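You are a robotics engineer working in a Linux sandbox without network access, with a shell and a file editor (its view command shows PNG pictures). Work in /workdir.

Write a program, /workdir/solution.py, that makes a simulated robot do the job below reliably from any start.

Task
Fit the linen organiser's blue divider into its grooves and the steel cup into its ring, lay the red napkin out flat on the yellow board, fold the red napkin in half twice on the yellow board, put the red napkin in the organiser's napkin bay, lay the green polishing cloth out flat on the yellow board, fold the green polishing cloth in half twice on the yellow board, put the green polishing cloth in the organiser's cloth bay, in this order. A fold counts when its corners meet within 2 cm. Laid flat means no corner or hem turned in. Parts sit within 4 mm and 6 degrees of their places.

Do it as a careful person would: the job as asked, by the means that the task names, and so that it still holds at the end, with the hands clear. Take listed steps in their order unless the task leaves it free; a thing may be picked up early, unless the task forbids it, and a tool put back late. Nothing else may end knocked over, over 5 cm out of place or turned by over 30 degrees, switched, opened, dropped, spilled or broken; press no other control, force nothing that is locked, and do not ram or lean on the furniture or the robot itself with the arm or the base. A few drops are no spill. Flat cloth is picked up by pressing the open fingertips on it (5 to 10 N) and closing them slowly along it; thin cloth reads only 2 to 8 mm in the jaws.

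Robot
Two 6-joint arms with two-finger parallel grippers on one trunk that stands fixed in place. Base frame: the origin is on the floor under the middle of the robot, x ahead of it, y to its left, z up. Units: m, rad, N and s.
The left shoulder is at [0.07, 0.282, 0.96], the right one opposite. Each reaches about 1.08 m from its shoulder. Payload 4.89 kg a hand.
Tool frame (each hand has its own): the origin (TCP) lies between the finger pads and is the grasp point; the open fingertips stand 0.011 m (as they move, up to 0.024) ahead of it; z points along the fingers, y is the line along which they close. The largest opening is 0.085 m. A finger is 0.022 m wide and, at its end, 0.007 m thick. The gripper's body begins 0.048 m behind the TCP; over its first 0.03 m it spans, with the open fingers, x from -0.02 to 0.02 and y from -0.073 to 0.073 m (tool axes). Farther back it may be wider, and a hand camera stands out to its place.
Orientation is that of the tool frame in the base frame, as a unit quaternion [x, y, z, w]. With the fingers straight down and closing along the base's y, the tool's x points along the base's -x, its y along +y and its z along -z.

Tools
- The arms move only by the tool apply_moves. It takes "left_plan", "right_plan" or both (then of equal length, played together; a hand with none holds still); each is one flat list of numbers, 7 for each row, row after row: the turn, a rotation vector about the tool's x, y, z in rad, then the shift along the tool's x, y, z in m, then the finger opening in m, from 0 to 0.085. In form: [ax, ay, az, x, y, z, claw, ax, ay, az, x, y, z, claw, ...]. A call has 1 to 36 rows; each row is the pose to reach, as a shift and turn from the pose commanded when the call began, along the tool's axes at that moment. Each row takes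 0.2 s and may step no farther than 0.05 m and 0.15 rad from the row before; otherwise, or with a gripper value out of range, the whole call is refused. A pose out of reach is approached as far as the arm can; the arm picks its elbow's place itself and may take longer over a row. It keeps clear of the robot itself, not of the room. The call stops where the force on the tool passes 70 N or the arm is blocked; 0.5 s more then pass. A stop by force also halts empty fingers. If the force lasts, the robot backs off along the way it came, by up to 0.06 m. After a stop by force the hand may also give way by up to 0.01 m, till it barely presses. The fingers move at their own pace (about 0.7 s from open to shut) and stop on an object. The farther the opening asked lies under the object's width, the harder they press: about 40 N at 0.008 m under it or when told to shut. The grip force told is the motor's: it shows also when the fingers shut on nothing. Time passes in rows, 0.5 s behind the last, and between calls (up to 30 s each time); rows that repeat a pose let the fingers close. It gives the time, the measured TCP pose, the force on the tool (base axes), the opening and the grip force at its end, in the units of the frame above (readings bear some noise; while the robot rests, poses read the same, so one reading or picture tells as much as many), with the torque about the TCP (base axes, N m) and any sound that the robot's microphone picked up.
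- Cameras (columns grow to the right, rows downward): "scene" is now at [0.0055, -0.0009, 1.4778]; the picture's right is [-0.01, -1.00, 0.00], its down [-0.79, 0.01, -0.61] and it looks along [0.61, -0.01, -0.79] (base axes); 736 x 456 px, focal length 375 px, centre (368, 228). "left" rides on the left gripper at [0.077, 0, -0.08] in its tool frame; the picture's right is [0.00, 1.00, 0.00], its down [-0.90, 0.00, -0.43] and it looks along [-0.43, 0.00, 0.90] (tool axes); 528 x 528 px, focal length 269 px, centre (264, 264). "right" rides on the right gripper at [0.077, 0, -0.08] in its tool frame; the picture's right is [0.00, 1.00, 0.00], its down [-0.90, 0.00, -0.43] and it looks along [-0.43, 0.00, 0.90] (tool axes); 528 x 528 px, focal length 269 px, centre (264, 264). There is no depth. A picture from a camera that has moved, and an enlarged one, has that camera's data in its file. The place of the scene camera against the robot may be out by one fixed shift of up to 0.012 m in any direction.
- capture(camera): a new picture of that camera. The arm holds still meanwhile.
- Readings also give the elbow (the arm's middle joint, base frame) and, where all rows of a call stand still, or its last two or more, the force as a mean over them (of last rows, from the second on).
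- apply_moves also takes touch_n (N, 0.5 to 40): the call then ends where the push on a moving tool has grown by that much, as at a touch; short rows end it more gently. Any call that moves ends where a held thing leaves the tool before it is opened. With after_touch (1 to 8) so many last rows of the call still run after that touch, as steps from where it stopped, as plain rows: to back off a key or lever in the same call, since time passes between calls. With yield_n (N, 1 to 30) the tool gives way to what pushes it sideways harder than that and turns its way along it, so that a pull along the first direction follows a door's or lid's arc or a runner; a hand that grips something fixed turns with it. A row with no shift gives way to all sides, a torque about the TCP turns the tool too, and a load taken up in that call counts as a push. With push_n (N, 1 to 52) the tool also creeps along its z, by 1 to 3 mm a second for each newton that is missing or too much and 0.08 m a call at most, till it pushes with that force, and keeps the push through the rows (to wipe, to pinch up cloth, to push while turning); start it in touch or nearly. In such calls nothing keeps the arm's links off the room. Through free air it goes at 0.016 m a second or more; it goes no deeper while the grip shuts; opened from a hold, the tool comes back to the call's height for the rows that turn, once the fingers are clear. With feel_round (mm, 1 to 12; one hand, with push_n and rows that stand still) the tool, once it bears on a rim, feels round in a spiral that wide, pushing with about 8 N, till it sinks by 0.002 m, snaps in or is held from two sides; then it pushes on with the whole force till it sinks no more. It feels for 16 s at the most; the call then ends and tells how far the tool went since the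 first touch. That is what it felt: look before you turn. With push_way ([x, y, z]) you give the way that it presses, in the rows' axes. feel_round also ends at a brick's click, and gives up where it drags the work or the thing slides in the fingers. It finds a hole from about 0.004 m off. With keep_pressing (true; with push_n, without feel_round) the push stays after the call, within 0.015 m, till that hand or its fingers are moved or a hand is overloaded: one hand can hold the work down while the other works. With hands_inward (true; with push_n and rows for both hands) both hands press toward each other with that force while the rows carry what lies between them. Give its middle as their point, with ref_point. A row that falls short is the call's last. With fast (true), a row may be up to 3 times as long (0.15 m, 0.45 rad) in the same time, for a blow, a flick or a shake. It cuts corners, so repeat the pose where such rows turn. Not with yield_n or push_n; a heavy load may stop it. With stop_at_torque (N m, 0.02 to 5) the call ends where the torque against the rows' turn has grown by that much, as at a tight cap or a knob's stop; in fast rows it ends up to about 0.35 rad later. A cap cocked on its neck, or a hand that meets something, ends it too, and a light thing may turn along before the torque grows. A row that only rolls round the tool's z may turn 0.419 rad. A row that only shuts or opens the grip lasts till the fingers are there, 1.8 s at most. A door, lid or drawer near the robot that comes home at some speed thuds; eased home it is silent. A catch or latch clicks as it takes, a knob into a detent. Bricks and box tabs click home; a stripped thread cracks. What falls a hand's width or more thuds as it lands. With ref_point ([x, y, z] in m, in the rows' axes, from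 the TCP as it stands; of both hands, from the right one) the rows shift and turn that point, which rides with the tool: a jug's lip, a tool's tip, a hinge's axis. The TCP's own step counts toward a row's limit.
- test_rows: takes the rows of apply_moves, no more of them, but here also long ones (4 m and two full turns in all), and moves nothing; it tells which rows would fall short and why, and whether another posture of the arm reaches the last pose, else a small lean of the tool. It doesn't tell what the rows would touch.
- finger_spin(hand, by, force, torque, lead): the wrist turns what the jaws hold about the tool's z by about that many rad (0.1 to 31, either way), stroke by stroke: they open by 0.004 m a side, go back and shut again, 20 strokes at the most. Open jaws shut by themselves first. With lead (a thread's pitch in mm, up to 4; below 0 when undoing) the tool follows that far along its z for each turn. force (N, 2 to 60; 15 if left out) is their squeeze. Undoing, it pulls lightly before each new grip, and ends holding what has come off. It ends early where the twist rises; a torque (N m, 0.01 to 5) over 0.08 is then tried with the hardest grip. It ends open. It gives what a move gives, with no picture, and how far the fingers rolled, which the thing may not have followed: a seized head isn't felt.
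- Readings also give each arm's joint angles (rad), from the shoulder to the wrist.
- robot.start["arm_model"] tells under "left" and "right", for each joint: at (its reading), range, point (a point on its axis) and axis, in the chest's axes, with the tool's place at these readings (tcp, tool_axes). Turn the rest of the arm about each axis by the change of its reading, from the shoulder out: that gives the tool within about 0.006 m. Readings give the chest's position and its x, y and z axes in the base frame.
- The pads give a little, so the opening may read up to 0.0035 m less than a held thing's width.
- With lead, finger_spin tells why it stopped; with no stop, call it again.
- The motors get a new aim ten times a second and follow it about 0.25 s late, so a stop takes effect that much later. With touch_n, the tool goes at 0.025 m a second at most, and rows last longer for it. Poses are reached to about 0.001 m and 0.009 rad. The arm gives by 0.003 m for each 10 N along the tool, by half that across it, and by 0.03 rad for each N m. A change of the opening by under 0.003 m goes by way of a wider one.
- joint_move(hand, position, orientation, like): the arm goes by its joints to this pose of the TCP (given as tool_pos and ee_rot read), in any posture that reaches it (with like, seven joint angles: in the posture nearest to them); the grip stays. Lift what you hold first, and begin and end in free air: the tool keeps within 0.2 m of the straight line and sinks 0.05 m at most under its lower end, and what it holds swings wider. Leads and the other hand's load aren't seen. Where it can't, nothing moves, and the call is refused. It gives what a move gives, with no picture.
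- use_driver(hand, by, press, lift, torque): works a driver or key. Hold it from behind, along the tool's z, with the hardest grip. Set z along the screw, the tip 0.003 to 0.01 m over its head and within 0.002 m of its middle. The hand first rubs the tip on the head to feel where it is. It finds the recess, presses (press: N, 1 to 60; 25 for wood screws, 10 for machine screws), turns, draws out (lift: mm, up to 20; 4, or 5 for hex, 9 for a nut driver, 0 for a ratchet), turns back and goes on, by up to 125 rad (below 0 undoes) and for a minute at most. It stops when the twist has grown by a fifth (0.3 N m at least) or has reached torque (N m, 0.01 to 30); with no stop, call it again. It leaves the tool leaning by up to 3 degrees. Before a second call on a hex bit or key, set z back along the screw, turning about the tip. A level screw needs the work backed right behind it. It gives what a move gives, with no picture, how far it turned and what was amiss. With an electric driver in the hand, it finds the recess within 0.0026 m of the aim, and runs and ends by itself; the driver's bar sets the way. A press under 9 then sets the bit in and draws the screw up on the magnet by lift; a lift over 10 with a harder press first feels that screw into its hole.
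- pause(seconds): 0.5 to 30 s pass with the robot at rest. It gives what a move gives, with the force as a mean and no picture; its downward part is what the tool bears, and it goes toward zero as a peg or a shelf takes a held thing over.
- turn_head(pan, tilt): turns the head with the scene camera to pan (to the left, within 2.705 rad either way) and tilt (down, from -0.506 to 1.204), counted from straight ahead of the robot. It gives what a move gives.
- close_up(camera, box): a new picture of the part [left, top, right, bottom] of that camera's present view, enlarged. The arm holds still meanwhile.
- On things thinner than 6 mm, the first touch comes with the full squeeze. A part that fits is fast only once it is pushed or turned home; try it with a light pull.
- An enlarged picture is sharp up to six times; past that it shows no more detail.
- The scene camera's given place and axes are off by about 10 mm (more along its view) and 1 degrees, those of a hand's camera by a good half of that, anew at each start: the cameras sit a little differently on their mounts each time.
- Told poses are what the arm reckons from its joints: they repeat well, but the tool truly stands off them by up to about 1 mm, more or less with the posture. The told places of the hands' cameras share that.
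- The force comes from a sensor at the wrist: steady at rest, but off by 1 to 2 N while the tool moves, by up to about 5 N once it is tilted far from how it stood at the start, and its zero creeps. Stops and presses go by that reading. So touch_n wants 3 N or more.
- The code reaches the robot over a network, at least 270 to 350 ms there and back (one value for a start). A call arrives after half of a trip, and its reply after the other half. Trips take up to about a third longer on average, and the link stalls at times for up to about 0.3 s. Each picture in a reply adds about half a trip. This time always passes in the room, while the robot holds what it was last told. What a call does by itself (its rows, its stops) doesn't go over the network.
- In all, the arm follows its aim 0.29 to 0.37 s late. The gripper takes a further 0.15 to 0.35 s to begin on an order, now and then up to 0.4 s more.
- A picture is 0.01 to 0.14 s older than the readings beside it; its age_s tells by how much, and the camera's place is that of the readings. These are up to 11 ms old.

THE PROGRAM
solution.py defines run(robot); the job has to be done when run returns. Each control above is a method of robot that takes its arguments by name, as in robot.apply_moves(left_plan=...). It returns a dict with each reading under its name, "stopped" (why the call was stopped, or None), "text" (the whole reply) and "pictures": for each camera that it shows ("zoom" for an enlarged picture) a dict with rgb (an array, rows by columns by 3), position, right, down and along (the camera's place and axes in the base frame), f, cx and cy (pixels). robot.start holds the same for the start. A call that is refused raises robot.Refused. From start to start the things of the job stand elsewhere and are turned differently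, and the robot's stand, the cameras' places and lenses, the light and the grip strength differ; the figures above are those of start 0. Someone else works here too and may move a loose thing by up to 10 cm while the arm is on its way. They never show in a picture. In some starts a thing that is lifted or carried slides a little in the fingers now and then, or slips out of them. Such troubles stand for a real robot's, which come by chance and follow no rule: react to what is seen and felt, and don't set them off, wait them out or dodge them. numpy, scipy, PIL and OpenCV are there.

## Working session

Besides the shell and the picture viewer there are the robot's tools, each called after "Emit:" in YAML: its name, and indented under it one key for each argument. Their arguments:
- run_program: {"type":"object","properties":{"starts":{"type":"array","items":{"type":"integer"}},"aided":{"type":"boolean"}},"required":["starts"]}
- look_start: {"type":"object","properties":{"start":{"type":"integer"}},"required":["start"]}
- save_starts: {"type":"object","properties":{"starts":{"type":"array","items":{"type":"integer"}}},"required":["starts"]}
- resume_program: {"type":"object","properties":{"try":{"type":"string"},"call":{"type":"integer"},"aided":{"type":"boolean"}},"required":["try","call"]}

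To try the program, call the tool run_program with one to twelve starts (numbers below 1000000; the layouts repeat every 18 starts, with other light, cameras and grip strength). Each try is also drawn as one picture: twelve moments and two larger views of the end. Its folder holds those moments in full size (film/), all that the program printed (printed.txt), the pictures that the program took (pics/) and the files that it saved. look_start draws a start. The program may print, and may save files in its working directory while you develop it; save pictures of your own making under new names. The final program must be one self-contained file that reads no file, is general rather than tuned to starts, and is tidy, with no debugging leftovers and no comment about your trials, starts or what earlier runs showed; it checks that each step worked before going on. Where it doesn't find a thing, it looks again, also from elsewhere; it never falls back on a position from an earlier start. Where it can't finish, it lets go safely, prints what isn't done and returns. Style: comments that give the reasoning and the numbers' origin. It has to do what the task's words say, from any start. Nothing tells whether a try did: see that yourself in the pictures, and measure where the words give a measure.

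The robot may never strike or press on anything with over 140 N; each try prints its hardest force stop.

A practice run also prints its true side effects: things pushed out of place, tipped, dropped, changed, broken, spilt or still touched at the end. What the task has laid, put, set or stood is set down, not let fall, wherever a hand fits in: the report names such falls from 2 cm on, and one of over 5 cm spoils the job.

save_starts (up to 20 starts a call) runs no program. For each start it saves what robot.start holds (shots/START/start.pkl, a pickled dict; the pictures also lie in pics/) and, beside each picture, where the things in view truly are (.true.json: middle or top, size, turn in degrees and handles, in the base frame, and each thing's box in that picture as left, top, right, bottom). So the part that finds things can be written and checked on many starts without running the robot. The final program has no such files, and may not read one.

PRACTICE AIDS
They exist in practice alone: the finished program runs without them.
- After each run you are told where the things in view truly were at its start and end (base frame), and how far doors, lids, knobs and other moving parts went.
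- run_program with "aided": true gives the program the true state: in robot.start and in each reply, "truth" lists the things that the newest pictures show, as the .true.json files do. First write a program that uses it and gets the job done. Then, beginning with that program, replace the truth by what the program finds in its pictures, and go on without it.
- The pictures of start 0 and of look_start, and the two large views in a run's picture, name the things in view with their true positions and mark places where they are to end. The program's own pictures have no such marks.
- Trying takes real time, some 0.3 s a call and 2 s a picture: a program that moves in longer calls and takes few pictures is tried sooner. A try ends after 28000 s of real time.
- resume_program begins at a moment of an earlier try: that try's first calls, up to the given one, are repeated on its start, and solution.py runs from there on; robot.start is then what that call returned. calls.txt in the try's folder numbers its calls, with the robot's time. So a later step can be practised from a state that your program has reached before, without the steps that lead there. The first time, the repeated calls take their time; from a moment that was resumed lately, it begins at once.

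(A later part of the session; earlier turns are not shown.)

```bash
cd /workdir/dev; cat src/e_parts.py
```

```text
# ---------------------------------------------------------------- the divider and the cup

class Parts:
    """Fits the two rigid parts. Each has about 1 mm of play in its place."""

    BITE = .027     # how far the fingertips reach down past a part's top; the cup allows 0.028
    HOVER = .055    # the fingertips' height over the grasp, for the last look
    SAG = .021      # how far a part may slide down in the fingers before it is lost

    def __init__(self, hands, eyes):
        self.hands, self.eyes = hands, eyes
        self.keel = None        # the way from the held cup's mouth to its bottom, in the hand's axes
        self.foot = None        # if the cup has fallen, its mouth points away from this place

    def take(self, hand, point, R, least, most):
        """Come down on a part and close on it. False if it is not there with the right width."""
        hands, claw = self.hands, self.hands.claw[hand]
        hands.go({hand: (point + UP * (self.BITE + .012), R, None)}, hold=1)
        hands.go({hand: (point, R, None)}, step=.005, hold=1, touch_n=6)
        if np.linalg.norm(hands.pos(hand) - point) < .003:
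            hands.grip(0, hand)
            if least < hands.gap(hand) < most:
                return True
            hands.grip(claw, hand)
        hands.go({hand: (point + UP * self.HOVER, R, None)})
        return False

    def insert(self, hand, seat, R, depth):
        """Lower the held part into a pocket this deep, till the hand is at `seat`. True if it got there.

        The organiser is loose, and the divider turns in the fingers under 2 N at one end. Only a hand at
        rest feels so little. So the part sinks by steps of 3 mm, and on the rim it is led round till the force is gone.
        """
        hands = self.hands
        aim = seat + UP * (depth + self.SAG)
        for _ in range(2):      # the second move takes out what the first one missed
            hands.go({hand: (aim, R, None)}, step=.01, hold=3)
        free, tried = hands.force(hand)[2], np.zeros(3)
        offsets = [spin(UP, turn * np.pi / 4) @ U * radius for radius in (.0012, .0024) for turn in range(8)]
        while hands.force(hand)[2] - free > .7 or aim[2] > seat[2] + depth - .002:
            if hands.force(hand)[2] - free <= .7:
                aim = aim - UP * .003
            elif offsets:
                tried = offsets.pop(0)
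            else:
                return False
            if hands.go({hand: (aim + tried, R, None)}, step=.002, hold=4):
                return False
        hands.go({hand: (seat + tried - UP * .004, None, None)}, step=.004, touch_n=6)
        hands.press(hand, 10, 6)
        return hands.gap(hand) > .001 and hands.pos(hand)[2] - seat[2] < self.SAG

    def let_go(self, hand, claw):
        hands = self.hands
        hands.go({hand: (hands.pos(hand) + UP * .003, None, None)})
        hands.grip(claw, hand)
        hands.go({hand: (hands.pos(hand) + UP * self.HOVER, None, None)}, step=.02, hold=1)

    def put_back(self, hand, point, R, claw):
        """Stand a part where it was taken from, to take it anew."""
        hands = self.hands
        hands.go({hand: [(flat(hands.pos(hand)) + UP * (point[2] + self.HOVER), None, None),
                         (point + UP * self.HOVER, R, None), (point + UP * .035, R, None)]}, step=.025, hold=2)
        hands.go({hand: (point - UP * .004, R, None)}, step=.004, touch_n=8)
        self.let_go(hand, claw)

    # The divider is held by its faces, with the camera on the side away from the robot: there the
    # camera rises as the hand leans out to reach the grooves.

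    def divider_grasp(self, pose, offset, lean):
        turn = spin(UP, pose[2])
        height = DIVIDER_FOOT + 2 * DIVIDER[2] - self.BITE
        return flat(pose) + turn @ U * offset + UP * height, turn @ heading(-U, -lean)

    def divider_hold(self, pose):
        """The hand, and the most central and upright hold, that reaches both the divider and its grooves."""
        for lean, offset in ((0, 0), (.2, -.01), (.35, -.02), (.5, -.03), (.65, -.05), (.8, -.05)):
            for hand in (RIGHT, LEFT):
                holds = [self.divider_grasp(place, offset, lean) for place in (pose, self.eyes.organiser)]
                if all(self.hands.reaches(hand, point + UP * rise, R) for point, R in holds for rise in (0, self.HOVER)):
                    return hand, offset, lean
        raise Unfinished('no hand reaches both the divider and its grooves')

    def find_divider(self):
        for hand, place, way in ((LEFT, (-.05, .14, .26), U), (RIGHT, (.15, -.05, .30), V), (LEFT, (-.2, .05, .33), U)):
            self.hands.park(*set(HANDS) - {hand})
            pose = self.eyes.look(hand, place, way).upright_divider(DIVIDER_FOOT)
            if pose is not None:
                return pose
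        raise Unfinished('the divider was not found standing')

    def seat_divider(self, hand, offset, lean):
        """Carry the divider over its grooves, a little above the walls, and lower it in. True if it went in."""
        hands, eyes, rise = self.hands, self.eyes, UP * (WALL + self.SAG)
        height = hands.pos(hand)[2] + FLOOR - DIVIDER_FOOT
        hands.go({hand: (hands.pos(hand) + rise, None, None)}, step=.025)
        for _ in range(3):
            seat, R = self.divider_grasp(eyes.organiser, offset, lean)
            seat[2] = height
            hands.go({hand: (seat + rise, R, None)}, step=.025, hold=2)
            seen = eyes.read_labels([eyes.snap(hand)])
            if seen is None or not hands.holds(hand):
                return False
            if np.abs((seen - eyes.organiser) / [.004, .004, .03]).max() < 1:
                return self.insert(hand, seat, R, WALL - FLOOR)
            eyes.organiser = seen       # it has been moved
        return False

    def divider_seated(self, hand):
        """Whether the divider's top edge runs between the labels and ends where it should."""
        view = self.eyes.snap(hand)
        seen = self.eyes.read_labels([view])
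        return seen is not None and abs(view.divider_ends(seen, FLOOR)[1] - DIVIDER[0]) < .004

    def fit_divider(self):
        hands, eyes = self.hands, self.eyes
        pose = None
        for _ in range(8):
            pose = self.find_divider() if pose is None else pose
            hand, offset, lean = self.divider_hold(pose)
            hands.park(*set(HANDS) - {hand})
            point, R = self.divider_grasp(pose, offset, lean)
            hands.travel({hand: (point + UP * self.HOVER, R, .06)})
            view = eyes.snap(hand)
            aim, pose = pose, view.upright_divider(DIVIDER_FOOT)
            if pose is None or np.linalg.norm((pose - aim)[:2]) > .01:
                continue
            ends = view.divider_ends(pose, DIVIDER_FOOT)
            if abs(ends[1] - ends[0] - 2 * DIVIDER[0]) < .005:
                pose += spin(UP, pose[2]) @ U * ends.mean()
            point, R = self.divider_grasp(pose, offset, lean)
            if not self.take(hand, point, R, .001, .008):
                continue
            point, R = hands.pos(hand), hands.rot(hand)
            if self.seat_divider(hand, (point - flat(pose)) @ spin(UP, pose[2]) @ U, lean):
                self.let_go(hand, .04)
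                if self.divider_seated(hand):
                    return
            elif hands.holds(hand):
                self.put_back(hand, point, R, .06)
            eyes.find_organiser()
            pose = None
        raise Unfinished('the divider would not go into its grooves')

    # The cup is held across, with the hand leaning straight away from its arm's base if need be.

    def cup_grasp(self, hand, place, foot, lean):
        return flat(place) + UP * (foot + CUP_HEIGHT - self.BITE), heading(self.hands.outward(hand, place), lean)

    def cup_hold(self, place):
        for lean in (0, .15, .3, .45, .6):
            for hand in HANDS:
                holds = [self.cup_grasp(hand, at, TABLE, lean) for at in (place, self.eyes.in_organiser(RING))]
                if all(self.hands.reaches(hand, point + UP * rise, R) for point, R in holds for rise in (0, self.HOVER)):
                    return hand, lean
        raise Unfinished('no hand reaches both the cup and its ring')

    def find_cup(self):
        """Where the cup is, the way its mouth points, and whether the green hem is at its wall.

        Only the cup's rim is a circle of its size in the same place from two sides.
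        """
        for hand, middle, half in ((LEFT, (-.11, .17), .14), (LEFT, (-.1, .05), .25), (RIGHT, (.18, .05), .18)):
            self.hands.park(*set(HANDS) - {hand})
            views = [self.eyes.look(hand, (middle[0] - .06, middle[1] + side, .16 + half), U) for side in (-.05, .03)]
            (place, score), mouth = cup_rim(views, TABLE + CUP_HEIGHT, middle, half), UP
            found = score > .55
            if not found and self.foot is not None:
                place, mouth, score = lying_cup(views, middle, half)
                found, mouth = score > .28, mouth * np.sign(mouth @ (place - self.foot))
            if found:
                cloth, rim = views[1].cloth('green'), place + flat(mouth) * CUP_HEIGHT / 2
                return place, mouth, cloth is not None and np.linalg.norm(cloth - rim, axis=1).min() < CUP_RADIUS + .008
        raise Unfinished('the cup was not found')

    def take_cup(self, hand, place, R):
        """Aim anew from right above the cup and take it. Returns the grasp point, or None."""
        hands, height = self.hands, ground(place) + CUP_HEIGHT
        hands.park(*set(HANDS) - {hand})
        hands.travel({hand: (place + UP * (height - self.BITE + self.HOVER), R, OPEN)})
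        place, score = cup_rim([self.eyes.snap(hand)], height, place, .012, .0004)
        point, self.keel = place + UP * (height - self.BITE), -UP @ R
        return point if score > .45 and self.take(hand, point, R, .044, .054) else None

    def lead_cup(self, hand, goals, **options):
        """Move the cup, unless it has slipped out. True if it is still held."""
        hands = self.hands
        if hands.gap(hand) > .04:
            hands.go({hand: goals}, **options)
            self.foot = hands.pos(hand) + hands.rot(hand) @ self.keel * .3
        return hands.gap(hand) > .04

    def set_down_cup(self, hand, R, height):
        """Put the cup on a free spot of the board, where the fingertips are about this high."""
        spot = np.array([-.07, .04, height])
        beside = np.array([self.hands.pos(hand)[0], spot[1], .06])      # the board's edge is crossed away from the cloths
        self.lead_cup(hand, [(beside, None, None), (flat(spot) + UP * .056, R, None)], step=.015, hold=1)
        self.lead_cup(hand, (spot - UP * .012, None, None), step=.004, touch_n=5)
        self.let_go(hand, OPEN)

    def draw_cup(self, place):
        """Hold the green cloth down with the right hand, and draw the lying cup out from under its hem."""
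        hands, pin, away = self.hands, place + np.array([-.06, -.11, TABLE]), np.array([0, -.06, .1])
        hands.travel({RIGHT: (pin + away, heading(V, .6), .02)}, hold=0)
        hands.go({RIGHT: [(pin + UP * height, None, None) for height in (.025, .015, .008)]}, hold=1)
        hands.press(RIGHT, 8, 6)
        self.lead_cup(LEFT, [(hands.pos(LEFT) + U * x + UP * .012, None, None) for x in (.04, .125)], step=.005, touch_n=8)
        hands.go({RIGHT: (pin + away, None, None)}, step=.025)
        hands.park(RIGHT)

    def free_cup(self, place):
        """A hem that is caught on the cup would come along with it, but it slides off over the rim.

        So tip the cup toward the cloth, draw it away, and stand it on the board.
        """
        hands = self.hands
        lean = next((lean for lean in (.5, .4, .3) if hands.reaches(LEFT, place + UP * .1, heading(-U, lean))), .2)
        R, tilt = heading(-U, lean), lean + .9      # past a lean of 0.9 the forearm nears the table
        point = self.take_cup(LEFT, place, R)
        if point is None:
            return
        edge = flat(point) - U * CUP_RADIUS + UP * TABLE
        turns = [(part, spin(-V, tilt * part)) for part in np.linspace(0, 1, 15)]
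        if self.lead_cup(LEFT, [(edge + UP * .003 + np.array([.04, 0, .012]) * part + turn @ (point - edge), turn @ R, None)
                                for part, turn in turns]):
            self.draw_cup(place)
        self.set_down_cup(LEFT, R, CUP_HEIGHT - self.BITE)

    def raise_cup(self, place, mouth, caught):
        """Stand up a fallen cup. It is taken from its mouth's side, so that the hand ends up above it.

        If no hand gets there, it is taken from above, and laid down with its mouth toward the robot.
        """
        hands, middle = self.hands, place + UP * (ground(place) + CUP_RADIUS)
        for hand, way, lean in ((LEFT, mouth, -.9), (RIGHT, mouth, -.9), (LEFT, -mouth, 0), (RIGHT, -mouth, 0)):
            R = heading(way, lean)
            point = middle + (R[:, 2] - mouth * np.sin(lean)) * .008
            if all(hands.reaches(hand, point + UP * rise, R) for rise in (0, self.HOVER)):
                break
        else:
            raise Unfinished('no hand reaches the fallen cup')
        hands.park(*set(HANDS) - {hand})
        hands.travel({hand: (point + UP * self.HOVER, R, OPEN)})
        if not self.take(hand, point, R, .044, .054):
            return
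        self.keel = -mouth @ R
        if self.lead_cup(hand, (flat(point) + UP * .043, None, None), step=.01) and caught and hand == LEFT and lean:
            self.draw_cup(place)
        if lean:
            self.set_down_cup(hand, heading(U + V, np.pi / 2 + lean), CUP_HEIGHT / 2)
        else:
            self.set_down_cup(hand, heading(U), CUP_RADIUS - .008)

    def seat_cup(self, place):
        """Take the standing cup to its ring. True if it is seen there afterwards."""
        hands, eyes = self.hands, self.eyes
        eyes.find_organiser()
        hand, lean = self.cup_hold(place)
        R = self.cup_grasp(hand, place, TABLE, lean)[1]
        point = self.take_cup(hand, place, R)
        if point is None:
            return False
        seat, turned = self.cup_grasp(hand, eyes.in_organiser(RING), FLOOR, lean)
        rise = UP * (RING_TOP + self.SAG)
        if not self.lead_cup(hand, [(flat(point) + UP * seat[2] + rise, None, None), (seat + rise, turned, None)],
                             step=.02, hold=1):
            self.let_go(hand, OPEN)
            return False
        if not self.insert(hand, seat, turned, RING_TOP - FLOOR):
            self.put_back(hand, point, R, OPEN)
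            return False
        self.let_go(hand, OPEN)
        place, score = cup_rim([eyes.snap(hand)], FLOOR + CUP_HEIGHT, seat, .012, .0004)
        eyes.find_organiser()
        return score > .45 and np.linalg.norm(place - eyes.in_organiser(RING)) < .005

    def fit_cup(self):
        for _ in range(10):
            place, mouth, caught = self.find_cup()
            if not mouth[2]:
                self.raise_cup(place, mouth, caught)
            elif caught:
                self.free_cup(place)
            elif self.seat_cup(place):
                return
        raise Unfinished('the cup would not go into its ring')
```

```bash
cd /workdir/dev; cat src/f_cloths.py
```

```text
# ---------------------------------------------------------------- the cloths

def corners_of(outline, angle):
    """The outline's corners, by their sides in the turned frame: (-, -), (+, -), (+, +), (-, +).

    Blur rounds a corner off by about a pixel, 2 mm, which is added again.
    """
    ways = np.array([-U - V, U - V, U + V, V - U]) @ spin(UP, angle).T
    return outline[(outline @ ways.T).argmax(0)] + ways * .002


def slant(outline, edge):
    """How far most of the outline is turned from the board's edges. What hangs off the table is left out."""
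    chords = np.roll(outline, -12, 0) - np.roll(outline, 12, 0)
    chords = chords[(outline[:, 1] > edge + .005) & (outline[:, 0] > outline[:, 0].max() - .2)]
    return np.angle(np.sum((chords[:, 0] + 1j * chords[:, 1]) ** 4)) / 4


def pose_of(corners):
    """The middle of four corners, and how far their sides are turned."""
    sides = np.roll(corners, -1, 0) - corners
    return corners.mean(0), bearing(sides[0] - sides[2] + np.cross(sides[1] - sides[3], UP))


def measures(corners, length, width):
    """Whether the corners make this rectangle, to the 2 cm that the job allows."""
    sides = np.linalg.norm(np.roll(corners, -1, 0) - corners, axis=1)
    diagonals = np.linalg.norm(corners[:2] - corners[2:], axis=1)
    misses = np.r_[np.sort(sides) - [width, width, length, length], diagonals - np.hypot(length, width)]
    return np.abs(misses).max() < .025


def short(claw):
    """How far the fingertips stand behind their shut place at this opening."""
    return TIP - np.interp(claw, (0, .02, .04, .06, OPEN), (TIP, .0237, .0222, .0185, .011))


def rolled(roll):
    """Tool axes with the fingers swung from straight down toward +v, closing in that same plane."""
    return spin(U, roll) @ heading(U)


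class Cloths:
    """Lays out, folds and stows the cloths.

    A pinch leaves a lasting crease, which shortens the cloth and spoils the folds. So a cloth is
    slid till a hem sticks out over the table's edge, and is taken there with a finger on each face.
    """

    OVERHANG = .022     # a longer hem droops too steeply to be scooped up
    SPOT = np.array([.015, -.005, 0])   # where an open cloth lies: all on the board, and far from the other one
    P = dict(roll=.55, low=.042, near=-.032, grip=.065, arc=.8, claw=.05, pre=.03, ghigh=.04, ginw=.05, gback=.035, gend=.07, wipe=1,
             red=dict(settlings=((-.001, .001, 0), (-.001, .001, 0)), second=(.003, -.001)),
             green=dict(settlings=((-.005, -.001, 0), (-.005, -.001, 0)), second=(-.002, -.001)))
    BITE = .019         # how much of it comes between the pads

    def __init__(self, hands, eyes):
        self.hands, self.eyes = hands, eyes
        self.view = None        # the last picture of the cloth in work
        self.outline = None     # its outline there
        self.corners = None     # and its corners

    def find(self, colour, first=RIGHT):
        """The cloth's outline. The right camera sees all of the board, the left one the table before it."""
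        stations = {RIGHT: ((0, -.11, .34), V), LEFT: ((-.30, 0, .33), U)}
        for hand in sorted(HANDS, key=lambda hand: hand != first):
            self.hands.park(*set(HANDS) - {hand})
            self.view = self.eyes.look(hand, *stations[hand])
            outline = self.view.cloth(colour)
            if outline is not None:
                return outline
        raise Unfinished(f'the {colour} cloth was not found')

    def look(self, colour, first=RIGHT):
        self.outline = self.find(colour, first)
        self.corners = corners_of(self.outline, slant(self.outline, self.eyes.edge))
        return self.corners

    def alight(self, hand, point, R, claw):
        """Bring the open fingertips to 5 mm over a point of the cloth."""
        hands = self.hands
        hands.park(*set(HANDS) - {hand})
        point = flat(point) + UP * (ground(point) - short(claw))
        hands.travel({hand: (point + UP * .08, R, claw)}, hold=0)
        hands.go({hand: [(point + UP * height, R, claw) for height in (.04, .025, .015, .009, .005)]}, hold=1)

    def rise(self, hand):
        self.hands.go({hand: (self.hands.pos(hand) + UP * .05, None, None)}, step=.025)

    def slide(self, hand, point, R, legs, claw=OPEN):
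        """Press the open fingertips on a point, and draw the cloth along. Each leg is a place and a turn."""
        hands = self.hands
        self.alight(hand, point, R, claw)
        stops = [flat(hands.pos(hand))] * 4
        for place, angle in legs:
            change = np.r_[place[:2], angle] - stops[-1]
            rows = int(max(np.linalg.norm(change[:2]) / .012, abs(change[2]) / .06)) + 2
            stops += list(stops[-1] + np.outer(np.arange(1, rows + 1) / rows, change))
        stops += stops[-1:]
        for first in range(0, len(stops), 36):
            height = hands.pos(hand)[2]
            hands.play({hand: [(np.array([u, v, height]), spin(UP, angle) @ R, claw)
                               for u, v, angle in stops[first:first + 36]]}, push_n=7)
        self.rise(hand)

    def scoop(self, hand, u, roll=1., claw=.06, droop=.028):
        """Take the hem that sticks out over the table's edge. True if the fingers hold it.

        Shut on straight, the drooping hem would buckle. So the lower finger first rises along the
        table's face till it carries the hem, and then stays where it is while the upper one comes down.
        """
        hands, R = self.hands, rolled(roll)

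        def lower_tip(v, z, claw):
            tip = np.array([u, self.eyes.edge + v, TABLE + z])
            return tip + R[:, 2] * short(claw) + R[:, 1] * claw / 2, R, claw
        hands.travel({hand: lower_tip(-.028, -droop, claw)}, hold=0)
        hands.go({hand: lower_tip(-.004, -droop, claw)}, step=.01, hold=1)
        hands.go({hand: [lower_tip(-.004, 0, claw)] + [lower_tip(-.003, .001, left) for left in np.linspace(claw - .01, 0, int(claw / .0099))]},
                 step=.008, hold=1)
        hands.grip(0, hand)
        if hands.holds(hand):
            return True
        self.draw_out(hand)
        return False

    def draw_out(self, *holding):
        """Open a little, and draw the lower finger out from under the hem."""
        hands = self.hands
        hands.grip(.012, *holding)
        back = {hand: -V * np.sign(hands.rot(hand)[1, 2]) for hand in holding}
        hands.go({hand: [(hands.pos(hand) + back[hand] * x + UP * z, None, None) for x, z in ((.03, .003), (.04, .04))]
                  for hand in holding}, step=.008)

    def carry(self, grips, stops, step=.02, hold=0):
        """Move the hands through stops of (v, z, roll), each one counted from its own point."""
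        return self.hands.go({hand: [(point + [0, v, z], rolled(roll), None) for v, z, roll in stops]
                              for hand, point in grips.items()}, step=step, hold=hold)

    def make_room(self):
        """Draw the green cloth back if it reaches into the red one's place, as it may after freeing the cup."""
        outline, corner = self.find('green', LEFT), self.SPOT + (V - U) * (CLOTHS['red'] / 2 + .008)
        over = outline[outline[:, 1] < corner[1], 0].max(initial=-1) - corner[0]
        if over > 0:
            middle = outline.mean(0)
            self.slide(LEFT, middle, heading(U), [(middle - U * (over + .005), 0)])

    def sweep(self, side, first, last):
        """Press the left fingertips on the cloth, and move the one on this side by 4 mm a row. The other stays."""
        point, R = self.hands.pos(LEFT), self.hands.rot(LEFT)
        claws = np.r_[[first] * 3, np.linspace(first, last, int(abs(last - first) / .004) + 1), [last] * 4]
        # The fingers are a row late. A row without any shift would wait for them, hence the 0.4 mm.
        self.hands.play({LEFT: [(point + R @ [.0004 * (row % 2), side * (late - first) / 2, short(late) - short(first)], R, claw)
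                                for row, (late, claw) in enumerate(zip(np.r_[first, claws], claws))]}, push_n=7)

    def hop(self, point, angle, side, path):
        """Pinch a dart into the hem, and lift it over the board's edge. True if the fingers had hold of it."""
        hands, claw, P = self.hands, self.P['claw'], self.P
        R = spin(UP, angle) @ heading(U)
        self.alight(LEFT, point - V * side * claw / 2, R, claw)
        self.sweep(side, claw, 0)
        hands.grip(0, LEFT)
        held = hands.holds(LEFT)
        if held:
            hands.go({LEFT: [(flat(hands.pos(LEFT)) + shift, None, None) for shift in path]}, step=.01, hold=1)
        self.sweep(side, 0, claw + .006)
        self.rise(LEFT)
        return held

    def cross_edge(self, colour):
        """Bring the +u hem up on the board, whose edge is a wall to it.

        A lifted dart clears some 80 mm of the hem to each side. The hem's outer end passes beside the
        board, so one dart near its inner end will do, once the cloth lies far enough out.
        """
        step, side = -BOARD[0], 1 if colour == 'red' else -1
        for attempt in range(4):
            corners, outline = self.look(colour, LEFT), self.outline
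            angle = bearing(corners[2] - corners[1]) - np.pi / 2
            hem = outline[((outline - corners[1]) @ spin(UP, angle) @ U > -.014)
                          & (outline[:, 1] > corners[1, 1] + .02) & (np.abs(outline[:, 1]) < BOARD[1])]
            if hem[:, 0].min() > step + .002:
                return
            if colour == 'red':
                # The green cloth overlaps the red one. It may hide its corner, and must stay out of the pinch.
                green = self.view.cloth('green')
                green = 1 if green is None else green[green[:, 0] > step - .05, 1].min(initial=1)
                # The less of the cloth hangs off the table the better: at 130 mm it slides off.
                out = min(.03, corners[2, 1] - .01) if corners[2, 1] > green + .015 else .025
                if attempt == 0 and out > .005:
                    point = np.array([corners[:, 0].mean(), self.eyes.edge + out + .016, 0])
                    self.slide(LEFT, point, heading(V), [(point - V * out, 0)])
                    continue
                v = min(np.clip(-.025, corners[2, 1] - .045, corners[2, 1] - .015), green - .012)
            else:
                v = corners[1, 1] + .015
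            u = hem[np.abs(hem[:, 1] - v + side * .025).argmin(), 0]
            u = (u if u > step + .035 else min(u, step - .025 * abs(angle))) - .018
            P = self.P
            if colour == 'red':
                path = (0, .005, .055), (.06, .025, .055), (.095, .005, .012), (.10, .005, .004)
            else:
                far = max(step + P['gend'] - u, .05)
                path = (0, -.005, P['ghigh']), (far - .035, -P['ginw'], P['ghigh']), (far - .005, -P['gback'], .012), (far, -P['gback'], .004)
            if self.hop(np.array([u, v, 0]), angle, side, path):
                return
        raise Unfinished(f"the {colour} cloth could not be lifted over the board's edge")

    def lay_out(self, colour):
        """Bring the open cloth to the middle of the board by stages, with a look after each.

        It is always pulled by its leading hem. Pushed or turned while a hem hangs off the table, it would buckle.
        """
        size, step, edge, hand = CLOTHS[colour], -BOARD[0], self.eyes.edge, LEFT
        if colour == 'red':
            self.make_room()
        self.cross_edge(colour)
        for _ in range(6):
            corners = self.look(colour, hand)
            angle = bearing(corners[2] - corners[1]) - np.pi / 2
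            middle, ahead, hand = corners.mean(0), spin(UP, angle) @ U, RIGHT
            lead = corners[1:3].mean(0) - ahead * .025
            if middle[1] > .04:
                point = corners[:2].mean(0) + V * .035
                self.slide(LEFT, point, heading(V), [(point - V * (middle[1] + .01), 0)])
                hand = LEFT
            elif middle[0] > step + .08:
                middle, angle = pose_of(corners)
                if (np.abs(corners[:, :2]) < BOARD - .002).all() and abs(angle) < .1:
                    if measures(corners, size, size) and cv2.contourArea(np.float32(self.outline[:, :2])) > .88 * size ** 2:
                        return
                    break
                if corners[:2, 1].min() < edge + .005:      # what hangs off the table is not seen
                    middle = corners[2:].mean(0) - spin(UP, angle) @ V * size / 2
                lead = unit(self.SPOT - middle) * min(.08, 2 * np.linalg.norm(self.SPOT - middle))
                self.slide(RIGHT, middle + lead, spin(UP, angle) @ heading(V), [(self.SPOT + lead @ spin(UP, angle), -angle)])
            elif lead[0] < step + .015:
                self.slide(LEFT, lead - U * .05, heading(U), [(lead - U * .02, 0)])
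                hand = LEFT
            else:
                self.slide(RIGHT, lead, spin(UP, angle) @ heading(U), [((self.SPOT[0] + size / 2 - .03, lead[1]), -.6 * angle)])
        raise Unfinished(f'the {colour} cloth would not lie flat on the board')

    def present(self, colour, u, quarters=0):
        """Turn the cloth, and slide it till its -v hem sticks out over the table's edge. Returns its corners."""
        hem, corners, turn = self.eyes.edge - self.OVERHANG, np.roll(self.corners, quarters, 0), quarters * np.pi / 2
        lengths = np.linalg.norm(corners[[3, 2]] - corners[:2], axis=1)
        packet = lengths.mean() < .2
        for _ in range(5):
            if packet:      # it stands out straight
                middle, angle = corners.mean(0), bearing(corners[1] - corners[0])
            else:           # its hem droops, so that is told by the far side
                corners[:2] = corners[[3, 2]] + [unit(side) * n for side, n in zip(corners[:2] - corners[[3, 2]], lengths)]
                middle, angle = pose_of(corners)
                if lengths.sum() < 1.3 * (np.linalg.norm(corners[::2] - corners[1::2], axis=1).sum()):
                    angle = bearing(corners[1:3].sum(0) - corners[::3].sum(0))
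            misses = corners[:2, 1] - hem
            if abs(corners[:2, 0].mean() - u) < .012 and abs(misses.mean()) < .005 and np.abs(misses).max() < .009:
                return corners
            end = np.array([u, hem, 0]) + (middle - corners[:2].mean(0)) @ spin(UP, angle)
            legs = [(0 * U, -angle)] if turn else []
            self.slide(RIGHT, middle, spin(UP, angle + turn) @ heading(V), legs + [(end, -angle)],
                       .05 if packet else OPEN)     # wider, a finger would land on the packet's raised fold
            corners, turn = self.look(colour), 0.
        raise Unfinished(f"the {colour} cloth's hem would not come to the table's edge")

    def retreat(self, colour):
        """After a missed scoop, slide the cloth back from the table's edge, to measure it anew."""
        middle = self.look(colour).mean(0)
        self.slide(RIGHT, middle, heading(V), [(middle * U, 0)])
        self.look(colour)

    def fold_once(self, colour):
        """Lift the cloth by two corners, lay its free hem down, and lay the held hem on that one."""
        hands, edge, size = self.hands, self.eyes.edge, CLOTHS[colour]
        for _ in range(3):
            corners = self.present(colour, .01)
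            grips = {LEFT: corners[0, 0] + .018, RIGHT: corners[1, 0] - .018}
            # This pose swings the right shoulder out of the place where the left wrist goes to scoop.
            hands.travel({RIGHT: (np.array([grips[RIGHT], .03, .15]), rolled(.9), .06)}, hold=0)
            if self.scoop(LEFT, grips[LEFT]):
                self.carry({LEFT: U * grips[LEFT]}, [(edge, .004, .5)])
                if self.scoop(RIGHT, grips[RIGHT]):
                    break
                self.draw_out(LEFT)
            self.retreat(colour)
        else:
            raise Unfinished(f'the {colour} cloth could not be taken by its corners')
        hang, hem, P = size - self.BITE, -size / 4, self.P[colour]
        points = {hand: U * (u - .007) for hand, u in grips.items()}       # its corners are to lie well on the yellow
        # Drawn in over the table's edge, the free hem is stroked backward and cannot turn under.
        self.carry(points, [(edge + .007, .03, .5), (-.12, .15, .4), (-.12, hang + .02, .3), (edge - .033, hang + .02, .3),
                           (edge - .033, hang - .035, .3)], hold=2)
        self.carry(points, [(hem + .06, hang - .035, .3), (hem + .15, hang - .123, .3)], .013)
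        self.carry(points, [(hem + .085, .07, .35)], .013, 2)
        shifts = {}
        settlings = P['settlings']
        for index, (hand, settling) in enumerate(zip(HANDS, settlings)):      # let go, the left corner falls back a little
            u = corners[index, 0]
            outline = self.eyes.snap(hand).cloth(colour, (u - .15, hem - .05), (u + .15, hem + .08), 2000)
            free = np.array([u, hem, 0]) if outline is None else corners_of(outline, 0)[index]
            shifts[hand] = free - corners[index] + settling
        across = np.mean([shift[0] for shift in shifts.values()])
        hands.go({hand: [(np.array([grips[hand] + across, edge + shift[1] + v, z]), rolled(.9), None)
                         for v, z in ((.02, .035), (.003, .019))] for hand, shift in shifts.items()}, step=.01, hold=1)
        self.draw_out(*grips)
        if not measures(self.look(colour), size, size / 2):
            raise Unfinished(f"the {colour} cloth's first fold is not true")

    def fold_again(self, colour):
        """Carry one end of the strip over onto the other. If the strip hung, its two layers would splay."""
        size, quarters = CLOTHS[colour], -1
        for _ in range(3):
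            corners, quarters = self.present(colour, -.066, quarters), 0
            # Held off its middle, the end droops to one side and stays curled. Only the left hand
            # can roll over, and it reaches no farther than u = -0.058.
            grip = min(corners[:2, 0].mean() + .003, -.058)
            near = self.outline[np.abs(self.outline[:, 1] + BOARD[1] - .009) < .005, 0].min()
            self.hands.park(RIGHT)
            if self.scoop(LEFT, grip):
                across, along = self.P[colour]['second']
                start = self.eyes.edge - .003
                end = corners[3, 1] - (start - corners[0, 1]) + along
                # The arc is flatter than a half circle, so that it leaves the other end lying still.
                radius = (end - start) / 2
                self.carry({LEFT: U * grip}, [(start + radius * (1 - np.cos(angle)), self.P['arc'] * radius * np.sin(angle), roll)
                                          for angle, roll in np.linspace((.3, 1.), (2.6, -.9), 9)], .015)
                self.carry({LEFT: U * (grip + corners[3, 0] - near + across)}, [(end, .019, -.9)], .01, 1)
                self.draw_out(LEFT)
                self.look(colour)
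                if np.abs(rectangle(self.outline)[2] - size / 2 - .01).max() < .028:      # its height enlarges it
                    return
            self.retreat(colour)
            if not measures(self.corners, size, size / 2):
                break
        raise Unfinished(f"the {colour} cloth's second fold is not true")

    def lay_in(self, colour, yaw, stops, step=.01, hold=1):
        """Move the right hand through stops of (way from the bay's middle, z, roll), along v turned by `yaw`."""
        bay, turn = self.eyes.in_organiser(BAYS[colour]), spin(UP, self.eyes.organiser[2] + yaw)
        return self.hands.go({RIGHT: [(bay + turn @ [0, way, z], turn @ rolled(roll), None) for way, z, roll in stops]},
                             step=step, hold=hold)

    def lay_down(self, colour):
        hang, yaw = CLOTHS[colour] / 2 - self.BITE, {'red': -np.pi / 2, 'green': 0}[colour]
        bay, turn = self.eyes.in_organiser(BAYS[colour]), spin(UP, self.eyes.organiser[2] + yaw)
        lean = next((lean for lean in (.7, .9) if self.hands.reaches(RIGHT, bay + turn @ [0, .085, .16], turn @ rolled(lean))), 1.1)
        # Drawn in over the bay's far wall, the free hems are stroked backward and cannot turn under.
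        self.lay_in(colour, yaw, [(-.02, .18, .7), (.085, WALL + hang + .02, lean)], .02, 2)
        far = (self.hands.pos(RIGHT) - bay) @ turn @ V - .002
        self.lay_in(colour, yaw, [(far, WALL + hang - .015, lean), (.03, WALL + .06, .7), (-.032, .042, .55)])
        return yaw

    def stow(self, colour):
        """Take the packet by the middle of its last fold, which keeps the layers in line, and lay it in its bay."""
        hands, edge = self.hands, self.eyes.edge
        self.eyes.find_organiser()
        for _ in range(3):
            grip = self.present(colour, .075)[:2, 0].mean()
            if self.scoop(RIGHT, grip, 1.2, OPEN, .015):
                break
            self.retreat(colour)
        else:
            raise Unfinished(f'the folded {colour} cloth could not be taken')
        self.carry({RIGHT: U * grip}, [(edge + .007, .03, 1.), (-.14, .18, .7)])
        yaw = self.lay_down(colour)
        point, R = hands.pos(RIGHT), hands.rot(RIGHT)
        hands.go({RIGHT: (point + R[:, 1] * .008, None, .024)}, hold=3)
        self.lay_in(colour, yaw, [(-.032 - .03 * np.sin(.55) + .007, .046 + .03 * np.cos(.55), .55), (-.05, .12, .55)], .008)
        if not self.stowed(colour, self.eyes.look(RIGHT, *self.eyes.OVER_BAYS)):
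            raise Unfinished(f'the {colour} cloth does not lie folded in its bay')

    def stowed(self, colour, view):
        bay, half = self.eyes.in_organiser(BAYS[colour])[:2], CLOTHS[colour] / 2
        outline = view.cloth(colour, bay - .13, bay + .13)
        if outline is None:
            return False
        # Off the board, the pale border is added all round, and the packet's height enlarges it too.
        middle, _, size = rectangle(outline)
        return np.abs(middle[:2] - bay).max() < .04 and half - .03 < size[1] and size[0] < half + .065
```

```bash
cd /workdir/dev; cat src/g_run.py src/d_eyes.py; cat dbg.py hooks.py t3.py x26.py x27.py
```

```text
# ---------------------------------------------------------------- the job

def withdraw(hands):
    """Set down on the board whatever a hand still holds, and take both hands clear."""
    for hand, u in ((RIGHT, .08), (LEFT, -.08)):
        if hands.holds(hand):
            hands.travel({hand: (U * u + UP * hands.CLEAR, hands.rot(hand), 0.)})
            hands.go({hand: (U * u, None, None)}, step=.005, touch_n=5)
            hands.grip(OPEN, hand)
        hands.park(hand)


def run(robot):
    hands = Hands(robot)
    eyes = Eyes(hands)
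    parts, cloths = Parts(hands, eyes), Cloths(hands, eyes)
    steps = [('find the board and the organiser', eyes.survey),
             ('fit the divider', parts.fit_divider), ('fit the cup', parts.fit_cup)]
    for colour in CLOTHS:
        steps += [(f'{verb} the {colour} cloth', partial(step, colour))
                  for verb, step in (('lay out', cloths.lay_out), ('fold', cloths.fold_once),
                                     ('fold again', cloths.fold_again), ('put away', cloths.stow))]
    for done, (_, step) in enumerate(steps):
        try:
            step()
        except (Unfinished, robot.Refused) as reason:
            print(f'Stopped: {reason}. Not done: ' + ', '.join(name for name, _ in steps[done:]) + '.')
            break
    try:
        if eyes.organiser is not None:      # before that there is no board frame, and nothing is held
            withdraw(hands)
    except (Unfinished, robot.Refused) as reason:
        print(f'The hands could not be taken clear: {reason}.')
class Eyes:
    """Takes pictures, and finds the board frame and how the hand cameras sit on their mounts."""

    # Camera place, heading and lean of the survey. Opposite headings tell a camera's own shift
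    # from the board's, and the spread of places tells its roll from the board's turn.
    SURVEY = {
        RIGHT: [((.17, -.10, .27), V, 0), ((.26, -.07, .20), V, 0), ((.25, 0, .27), -U, 0), ((.12, .02, .20), U, 0),
                ((.03, 0, .27), U, 0), ((-.06, .04, .24), V, .2)],
        LEFT: [((-.08, -.03, .22), V, 0), ((-.10, 0, .27), U, 0), ((-.03, .18, .27), -V, 0), ((.15, .05, .21), -U, -.35),
               ((-.12, .15, .22), U, 0), ((-.30, .02, .30), U, 0)]}

    OVER_BAYS = (.25, .02, .27), -U, -.2

    def __init__(self, hands):
        self.hands = hands
        self.mounts = {camera: np.zeros(6) for camera in (LEFT, RIGHT, 'scene')}
        self.organiser = None       # (u, v, yaw)
        self.edge = None            # the v of the table's front edge

    def placed(self, view):
        hands = self.hands
        origin = hands.origin - hands.axes @ hands.offset.get(view.camera, np.zeros(3))
        return view.locate(origin, hands.axes, self.mounts[view.camera])

    def snap(self, camera):
        return self.placed(View(camera, self.hands.call('capture', camera=camera)['pictures'][camera]))

    def look(self, hand, place, way, lean=0.):
        """Bring a hand's camera to this place and take a picture."""
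        R = heading(way, lean)
        self.hands.travel({hand: (np.array(place) - R @ CAMERA, R, OPEN)})
        return self.snap(hand)

    def in_organiser(self, place):
        return flat(self.organiser) + spin(UP, self.organiser[2]) @ place

    def sight_board(self):
        """A first board frame from the head camera, good to some 3 cm. The labels tell which way is u."""
        hands, view = self.hands, self.snap('scene')
        heights = np.arange(.55, .95, .002)
        for edge in blobs(view.mask('yellow'))[:2]:
            # The board's known size tells its height.
            view.locate(np.zeros(3), np.eye(3), np.zeros(6))
            z = min(heights, key=lambda z: abs(rectangle(view.cast(edge, z))[2].sum() - 2 * BOARD.sum()))
            middle, yaw, size = rectangle(view.cast(edge, z))
            for quarter in range(4 if np.abs(size - 2 * BOARD).max() < .02 else 0):
                origin, axes = middle + UP * z, spin(UP, yaw + quarter * np.pi / 2)
                self.organiser = view.locate(origin, axes, np.zeros(6)).organiser_guess()
                if self.organiser is not None:
                    hands.origin, hands.axes = origin, axes
                    return True
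        return False

    def find_board(self):
        hands = self.hands
        if self.sight_board():
            return
        # The hands may hide the labels: take them up and aside, then look round.
        hands.go({hand: [(flat(hands.pos(hand)) + UP * 1.08, None, None), (np.array([.5, side, 1.08]), None, None)]
                  for hand, side in ((LEFT, .42), (RIGHT, -.5))})
        for pan, tilt in ((0, .9), (-.3, .8), (.3, .8), (-.8, .8), (.8, .8), (0, .6)):
            hands.call('turn_head', pan=pan, tilt=tilt)
            if self.sight_board():
                return
        raise Unfinished('the yellow board and the organiser were not found')

    def touch_board(self):
        """No picture from above tells the board's height from the camera's, so feel it."""
        hands = self.hands
        hands.travel({RIGHT: (np.array([.03, -.04, .07]), heading(V), 0.)})
        for _ in range(3):
            if hands.go({RIGHT: (hands.pos(RIGHT) - UP * .05, None, None)}, step=.005, touch_n=4):
                hands.press(RIGHT, 4, 5)
                hands.origin = hands.origin + UP * hands.pos(RIGHT)[2]
                return
        raise Unfinished('the board was not felt where it was seen')

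    def touch_edge(self):
        """Feel for the table's front edge with the shut fingertips, from the open side."""
        hands, R = self.hands, spin(U, 1.) @ heading(U)
        hands.travel({RIGHT: (np.array([.12, -BOARD[1] - .07, TABLE - .016]), R, 0.)})
        if not hands.go({RIGHT: (hands.pos(RIGHT) + V * .07, None, None)}, step=.004, touch_n=4):
            raise Unfinished("the table's edge was not felt before the board")
        # What touches is the upper finger's outer edge.
        self.edge = hands.pos(RIGHT)[1] + FINGER * np.cos(1.)
        hands.go({RIGHT: (hands.pos(RIGHT) - V * .02, None, None)})

    def calibrate(self, views):
        """Fit the board frame, the organiser and both camera mounts to the edges in these pictures."""
        hands = self.hands
        origin, axes = hands.origin, hands.axes

        def errors(x, labels, views=views):
            hands.origin, hands.axes = origin + axes @ flat(x), axes @ spin(UP, x[2])
            self.organiser, self.mounts[LEFT], self.mounts[RIGHT] = x[3:6], x[6:12], x[12:18]
            hands.offset[LEFT] = flat(x[20:])       # the arms may differ by 2 mm; the right one sets the frame
            # Two numbers are how far each camera's blur moves an edge, in pixels.
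            return np.concatenate([
                np.r_[self.placed(view).board_errors(), view.label_errors(self.organiser) if labels else []]
                - x[18 + (view.camera == RIGHT)] for view in views])
        spread = [.03, .03, .05] * 2 + [.005, .005, .01, .008, .008, .008] * 2 + [.3, .3, .002, .002]
        # The frame comes first, or the mounts would take up its error. The labels come last: they are
        # narrower than the first frame may be off.
        x = np.zeros(len(spread))
        x[:3] = fit(lambda frame: errors(np.r_[frame, x[3:]], False), x[:3], spread[:3], (60, 60, 50, 40, 30, 30, 25, 25))
        x = fit(lambda x: errors(x, False), x, spread, (25, 25, 20, 20, 15, 12, 8, 5))
        errors(x, False)
        guesses = [guess for guess in (view.organiser_guess() for view in views) if guess is not None]
        if not guesses:
            return False
        x[3:6] = np.median(guesses, 0)
        x = fit(lambda x: errors(x, True), x, spread, (10, 8, 5, 3, 2, 2, 1.5, 1.5))
        # With a right fit, most points that lie near an edge lie on it, in every picture.
        misfits = [np.abs(errors(x, True, [view])) for view in views]
        return all((misfit < 1.5).sum() > max(20, .5 * (misfit < 10).sum()) for misfit in misfits)

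    def survey(self):
        hands = self.hands
        self.find_board()
        hands.park(*HANDS)
        self.touch_board()
        for _ in range(2):
            views = []
            for hand, stations in self.SURVEY.items():
                views += [self.look(hand, *station) for station in stations]
                hands.park(hand)
            if self.calibrate(views):
                return self.touch_edge()
        raise Unfinished('the pictures of the board and the organiser do not agree')

    def read_labels(self, views):
        """The organiser's (u, v, yaw) as these pictures show it, or None. A cloth may cover one label."""
        guesses = [guess for guess in (view.organiser_guess() for view in views) if guess is not None]
        if not guesses:
            return None
        return fit(lambda x: np.concatenate([view.label_errors(x) for view in views]),
                   np.median(guesses, 0), [.02, .02, .1], (12, 8, 5, 3, 2, 2))

    def find_organiser(self):
        """The organiser is loose, so look anew where it is. Returns the pictures."""
        self.hands.park(LEFT)
        for stations in ((((.17, -.10, .27), V), ((.12, .02, .20), U), self.OVER_BAYS), (((.12, -.05, .36), U),)):
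            views = [self.look(RIGHT, *station) for station in stations]
            organiser = self.read_labels(views)
            if organiser is not None:
                self.organiser = organiser
                return views
        raise Unfinished('the organiser was not found')

# ---- dev hooks
import os, re, pickle, functools, traceback, builtins
np.set_printoptions(precision=1, suppress=True, linewidth=200)
_log = open('log.txt', 'a'); D = {'truth': {}, 'n': 0, 'depth': 0}
def log(*a): _log.write(' '.join(str(x) for x in a) + '\n'); _log.flush()
def print(*a): log('PRINT', *a); builtins.print(*a)
def start_no(): return int(re.search(r'start(\d+)', os.getcwd()).group(1))
def next_variant():
    q = open('/workdir/dev/queue').read().split(); open('/workdir/dev/queue', 'w').write(' '.join(q[1:])); log('VARIANT', q[0]); return q[0]
def fmt(x):
    if isinstance(x, np.ndarray): return '[' + ','.join('%.1f' % (1000 * v) for v in x.ravel()) + ']' if x.size <= 12 and x.shape != (3, 3) else '.'
    if isinstance(x, (float, np.floating)): return '%.4g' % x
    if isinstance(x, (tuple, list)): return '(' + ' '.join(fmt(v) for v in x) + ')' if len(x) < 9 else '..'
    if isinstance(x, dict): return '{' + ' '.join(f'{k}:{fmt(v)}' for k, v in x.items()) + '}'
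    if isinstance(x, (str, int, bool, np.bool_)) or x is None: return str(x)
    return '.'
def trace(cls, *names):
    for name in names:
        f = getattr(cls, name) if cls else globals()[name]
        def w(*a, f=f, name=name, **k):
            r = f(*a, **k); log('%4.0f c%d' % (D['hands'].last['clock'], D['n']), name, *[s for s in map(fmt, a) if s != '.'], '->', fmt(r)); return r
        setattr(cls, name, w) if cls else globals().__setitem__(name, w)
_call = Hands.call
def call(self, control, **a):
    D['hands'] = self; rep = _call(self, control, **a); D['n'] += 1
    for t in rep.get('truth') or []: D['truth'][t['name']] = t
    for l in rep.get('text', '').split('\n'):
        if l and not l.startswith(('clock', 'left_', 'right_', 'chest', 'head pan', 'left joints allow', 'right joints allow')) and 'picture' not in l[:40] and l != 'taken' and 'stops so far' not in l and 'as much as' not in l and 'cx and cy' not in l: log('     c%d TEXT' % D['n'], l[:170])
    return rep
Hands.call = call
_snap = Eyes.snap
def snap(self, camera):
    v = _snap(self, camera); D['eyes'] = self
    pickle.dump((v.__dict__, dict(D['truth']), self.hands.origin, self.hands.axes), open('v%03d.pkl' % D['n'], 'wb')); return v
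Eyes.snap = snap
def true(name):
    t = D['truth'].get(name); h = D['hands']
    if t: log('     TRUE', name, fmt(h.local(t.get('centre') or t['top'])), 'yaw %.1f' % np.degrees(wrap(np.radians(t['yaw']) - bearing(h.axes[:, 0]), np.pi)), 'tilt', t.get('tilt'))
def save_state(eyes): pickle.dump((eyes.hands.origin, eyes.hands.axes, eyes.mounts, eyes.organiser, eyes.hands.offset, eyes.edge), open(f'/workdir/dev/state/{start_no()}.pkl', 'wb'))
def load_state(eyes): eyes.hands.origin, eyes.hands.axes, eyes.mounts, eyes.organiser, eyes.hands.offset, eyes.edge = (pickle.load(open(f'/workdir/dev/state/{start_no()}.pkl', 'rb')) + (eyes.hands.offset, -.177))[:6]
RED_, GREEN_ = 'red napkin', 'green polishing cloth'
def tcloth(name, tag=''):
    t = D['truth'].get(name); h = D['hands']
    if not t: return
    c = h.local(t['own_corners']); d = lambda i, j: round(1000 * np.linalg.norm(c[i] - c[j]))
    log('     TRUE', tag, name[:3], *['%d,%d,%d' % tuple((x * 1000).round()) for x in c], 'top', round((t['top_z'] - h.origin[2]) * 1000), 'open', t['lies_open'], '| 01,23:', d(0, 1), d(2, 3), '03,12:', d(0, 3), d(1, 2), '02,13:', d(0, 2), d(1, 3))
NAME = [RED_]
def tc(tag):
    t = D['truth'].get(NAME[0]); h = D['hands']
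    if not t: return
    c = h.local(t['own_corners'])
    log(' ', 'c%d' % D['n'], tag, *['%d,%d,%d' % tuple((x * 1000).round()) for x in c], 'top %d' % round((t['top_z'] - h.origin[2]) * 1000), *['%s %.1f' % (k[0], h.gap(k) * 1000) for k in HANDS if h.gap(k) < .01])
def after(cls, *names):
    for name in names:
        f = getattr(cls, name)
        def w(*a, f=f, name=name, **k):
            r = f(*a, **k); tc(name); return r
        setattr(cls, name, w)
after(Cloths, 'slide', 'scoop', 'draw_out', 'sweep')
_co = corners_of
def corners_of(o, a):
    c = _co(o, a); log('     seen', *['%d,%d' % tuple((x[:2] * 1000).round()) for x in c]); return c
def result(tag):
    t = D['truth'].get(NAME[0]); h = D['hands']
    if not t: return
    c = h.local(t['own_corners']); d = lambda i, j: round(1000 * np.linalg.norm(c[i] - c[j]))
    if tag == 'flat': r = min(d(i, (i + 1) % 4) for i in range(4)), min(d(0, 2), d(1, 3))
    elif tag == 'f1': r = d(0, 3), d(1, 2), ' '.join('%d,%d' % tuple(((c[i] - c[j])[:2] * 1000).round()) for i, j in ((0, 3), (1, 2)))
    else: r = max(d(i, j) for i in range(4) for j in range(4)), ' '.join('%d,%d' % tuple(((x - c.mean(0))[:2] * 1000).round()) for x in c)
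    log('RES', NAME[0][:3], tag, 'c%d' % D['n'], *r, 'top', round((t['top_z'] - h.origin[2]) * 1000))
def results(name, tag):
    f = getattr(Cloths, name)
    def w(self, colour):
        NAME[0] = RED_ if colour == 'red' else GREEN_
        try: f(self, colour)
        finally: result(tag)
    setattr(Cloths, name, w)
STEPS = ('lay_out', 'fold_once', 'fold_again', 'stow')
for n_, t_ in zip(STEPS, ('flat', 'f1', 'f2', 'bay')): results(n_, t_)
def cloth_steps(cloths, colour, first=0):
    if first: cloths.look(colour)
    for n in STEPS[first:]: getattr(cloths, n)(colour)
def setup(robot):
    hands = Hands(robot); eyes = Eyes(hands); load_state(eyes); D['hands'] = hands
    for k in HANDS:
        if hands.gap(k) < .008: hands.claw[k] = 0.
    return hands, eyes, Cloths(hands, eyes)
_carry = Cloths.carry
def carry(self, *a, **k):
    r = _carry(self, *a, **k)
    if r: log('RES carry stopped', r)
    if VERB: tc('carry')
    return r
Cloths.carry = carry; VERB = []
trace(Parts, 'put_back', 'free_cup', 'divider_seated', 'insert', 'raise_cup')
trace(Cloths, 'retreat', 'hop')
def then(cls, name, g):
    f = getattr(cls, name)
    def w(self): f(self); g(self)
    setattr(cls, name, w)
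then(Eyes, 'survey', lambda e: (save_state(e), log('RES edge', fmt(e.edge), fmt(e.hands.offset[LEFT]))))
then(Parts, 'fit_divider', lambda p: true('divider'))
then(Parts, 'fit_cup', lambda p: (true('straw cup'), save_state(p.eyes), log('RES parts c%d' % D['n'])))
_run = run
def run(robot):
    try: _run(robot)
    except Exception: log('RES', traceback.format_exc()[-500:])
_stow = Cloths.stow
def stow(self, colour):
    VERB.append(1)
    try: _stow(self, colour)
    finally: VERB.clear()
Cloths.stow = stow
# lay-down variants in each stow, with pictures
def offs(tag):
    t = D['truth'].get(NAME[0]); h = D['hands']; c = h.local(t['own_corners'])
    R = h.rot(RIGHT); w = unit(flat(R[:, 2])); A = np.array([np.cross(w, UP), w, UP])
    log('LAY', NAME[0][:3], tag, 'c%d' % D['n'], round(1000 * np.linalg.norm(c[:, None] - c, axis=2).max()), *['%d,%d' % tuple((A @ (x - c[3]) * 1000).round()[:2]) for x in c[:3]], 'end %d' % (1000 * w @ (c.mean(0) - h.pos(RIGHT))))
_lay_down = Cloths.lay_down
def lay_down(self, colour):
    y = _lay_down(self, colour); offs('0 wall'); return y
Cloths.lay_down = lay_down
_sc = Cloths.scoop
def scoop(self, hand, u, *a):
    r = _sc(self, hand, u, *a)
    if a: offs('- scoop')
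    return r
Cloths.scoop = scoop
_stowed = Cloths.stowed
Cloths.stowed = lambda self, c, v: _stowed(self, c, v) or log('RES stowed -> False') or True
_f1 = Cloths.fold_once
def fold_once(self, colour):
    VERB.append(1)
    try: _f1(self, colour)
    finally: VERB.clear()
Cloths.fold_once = fold_once
_c2 = Cloths.carry
def carry(self, grips, stops, *a, **k):
    if len(grips) == 2 and len(stops) > 3: log('RISES', NAME[0][:3], fmt(grips[LEFT]), fmt(grips[RIGHT]))
    return _c2(self, grips, stops, *a, **k)
Cloths.carry = carry
_do = Cloths.draw_out
def draw_out(self, *h):
    tc('placed'); return _do(self, *h)
Cloths.draw_out = draw_out
```

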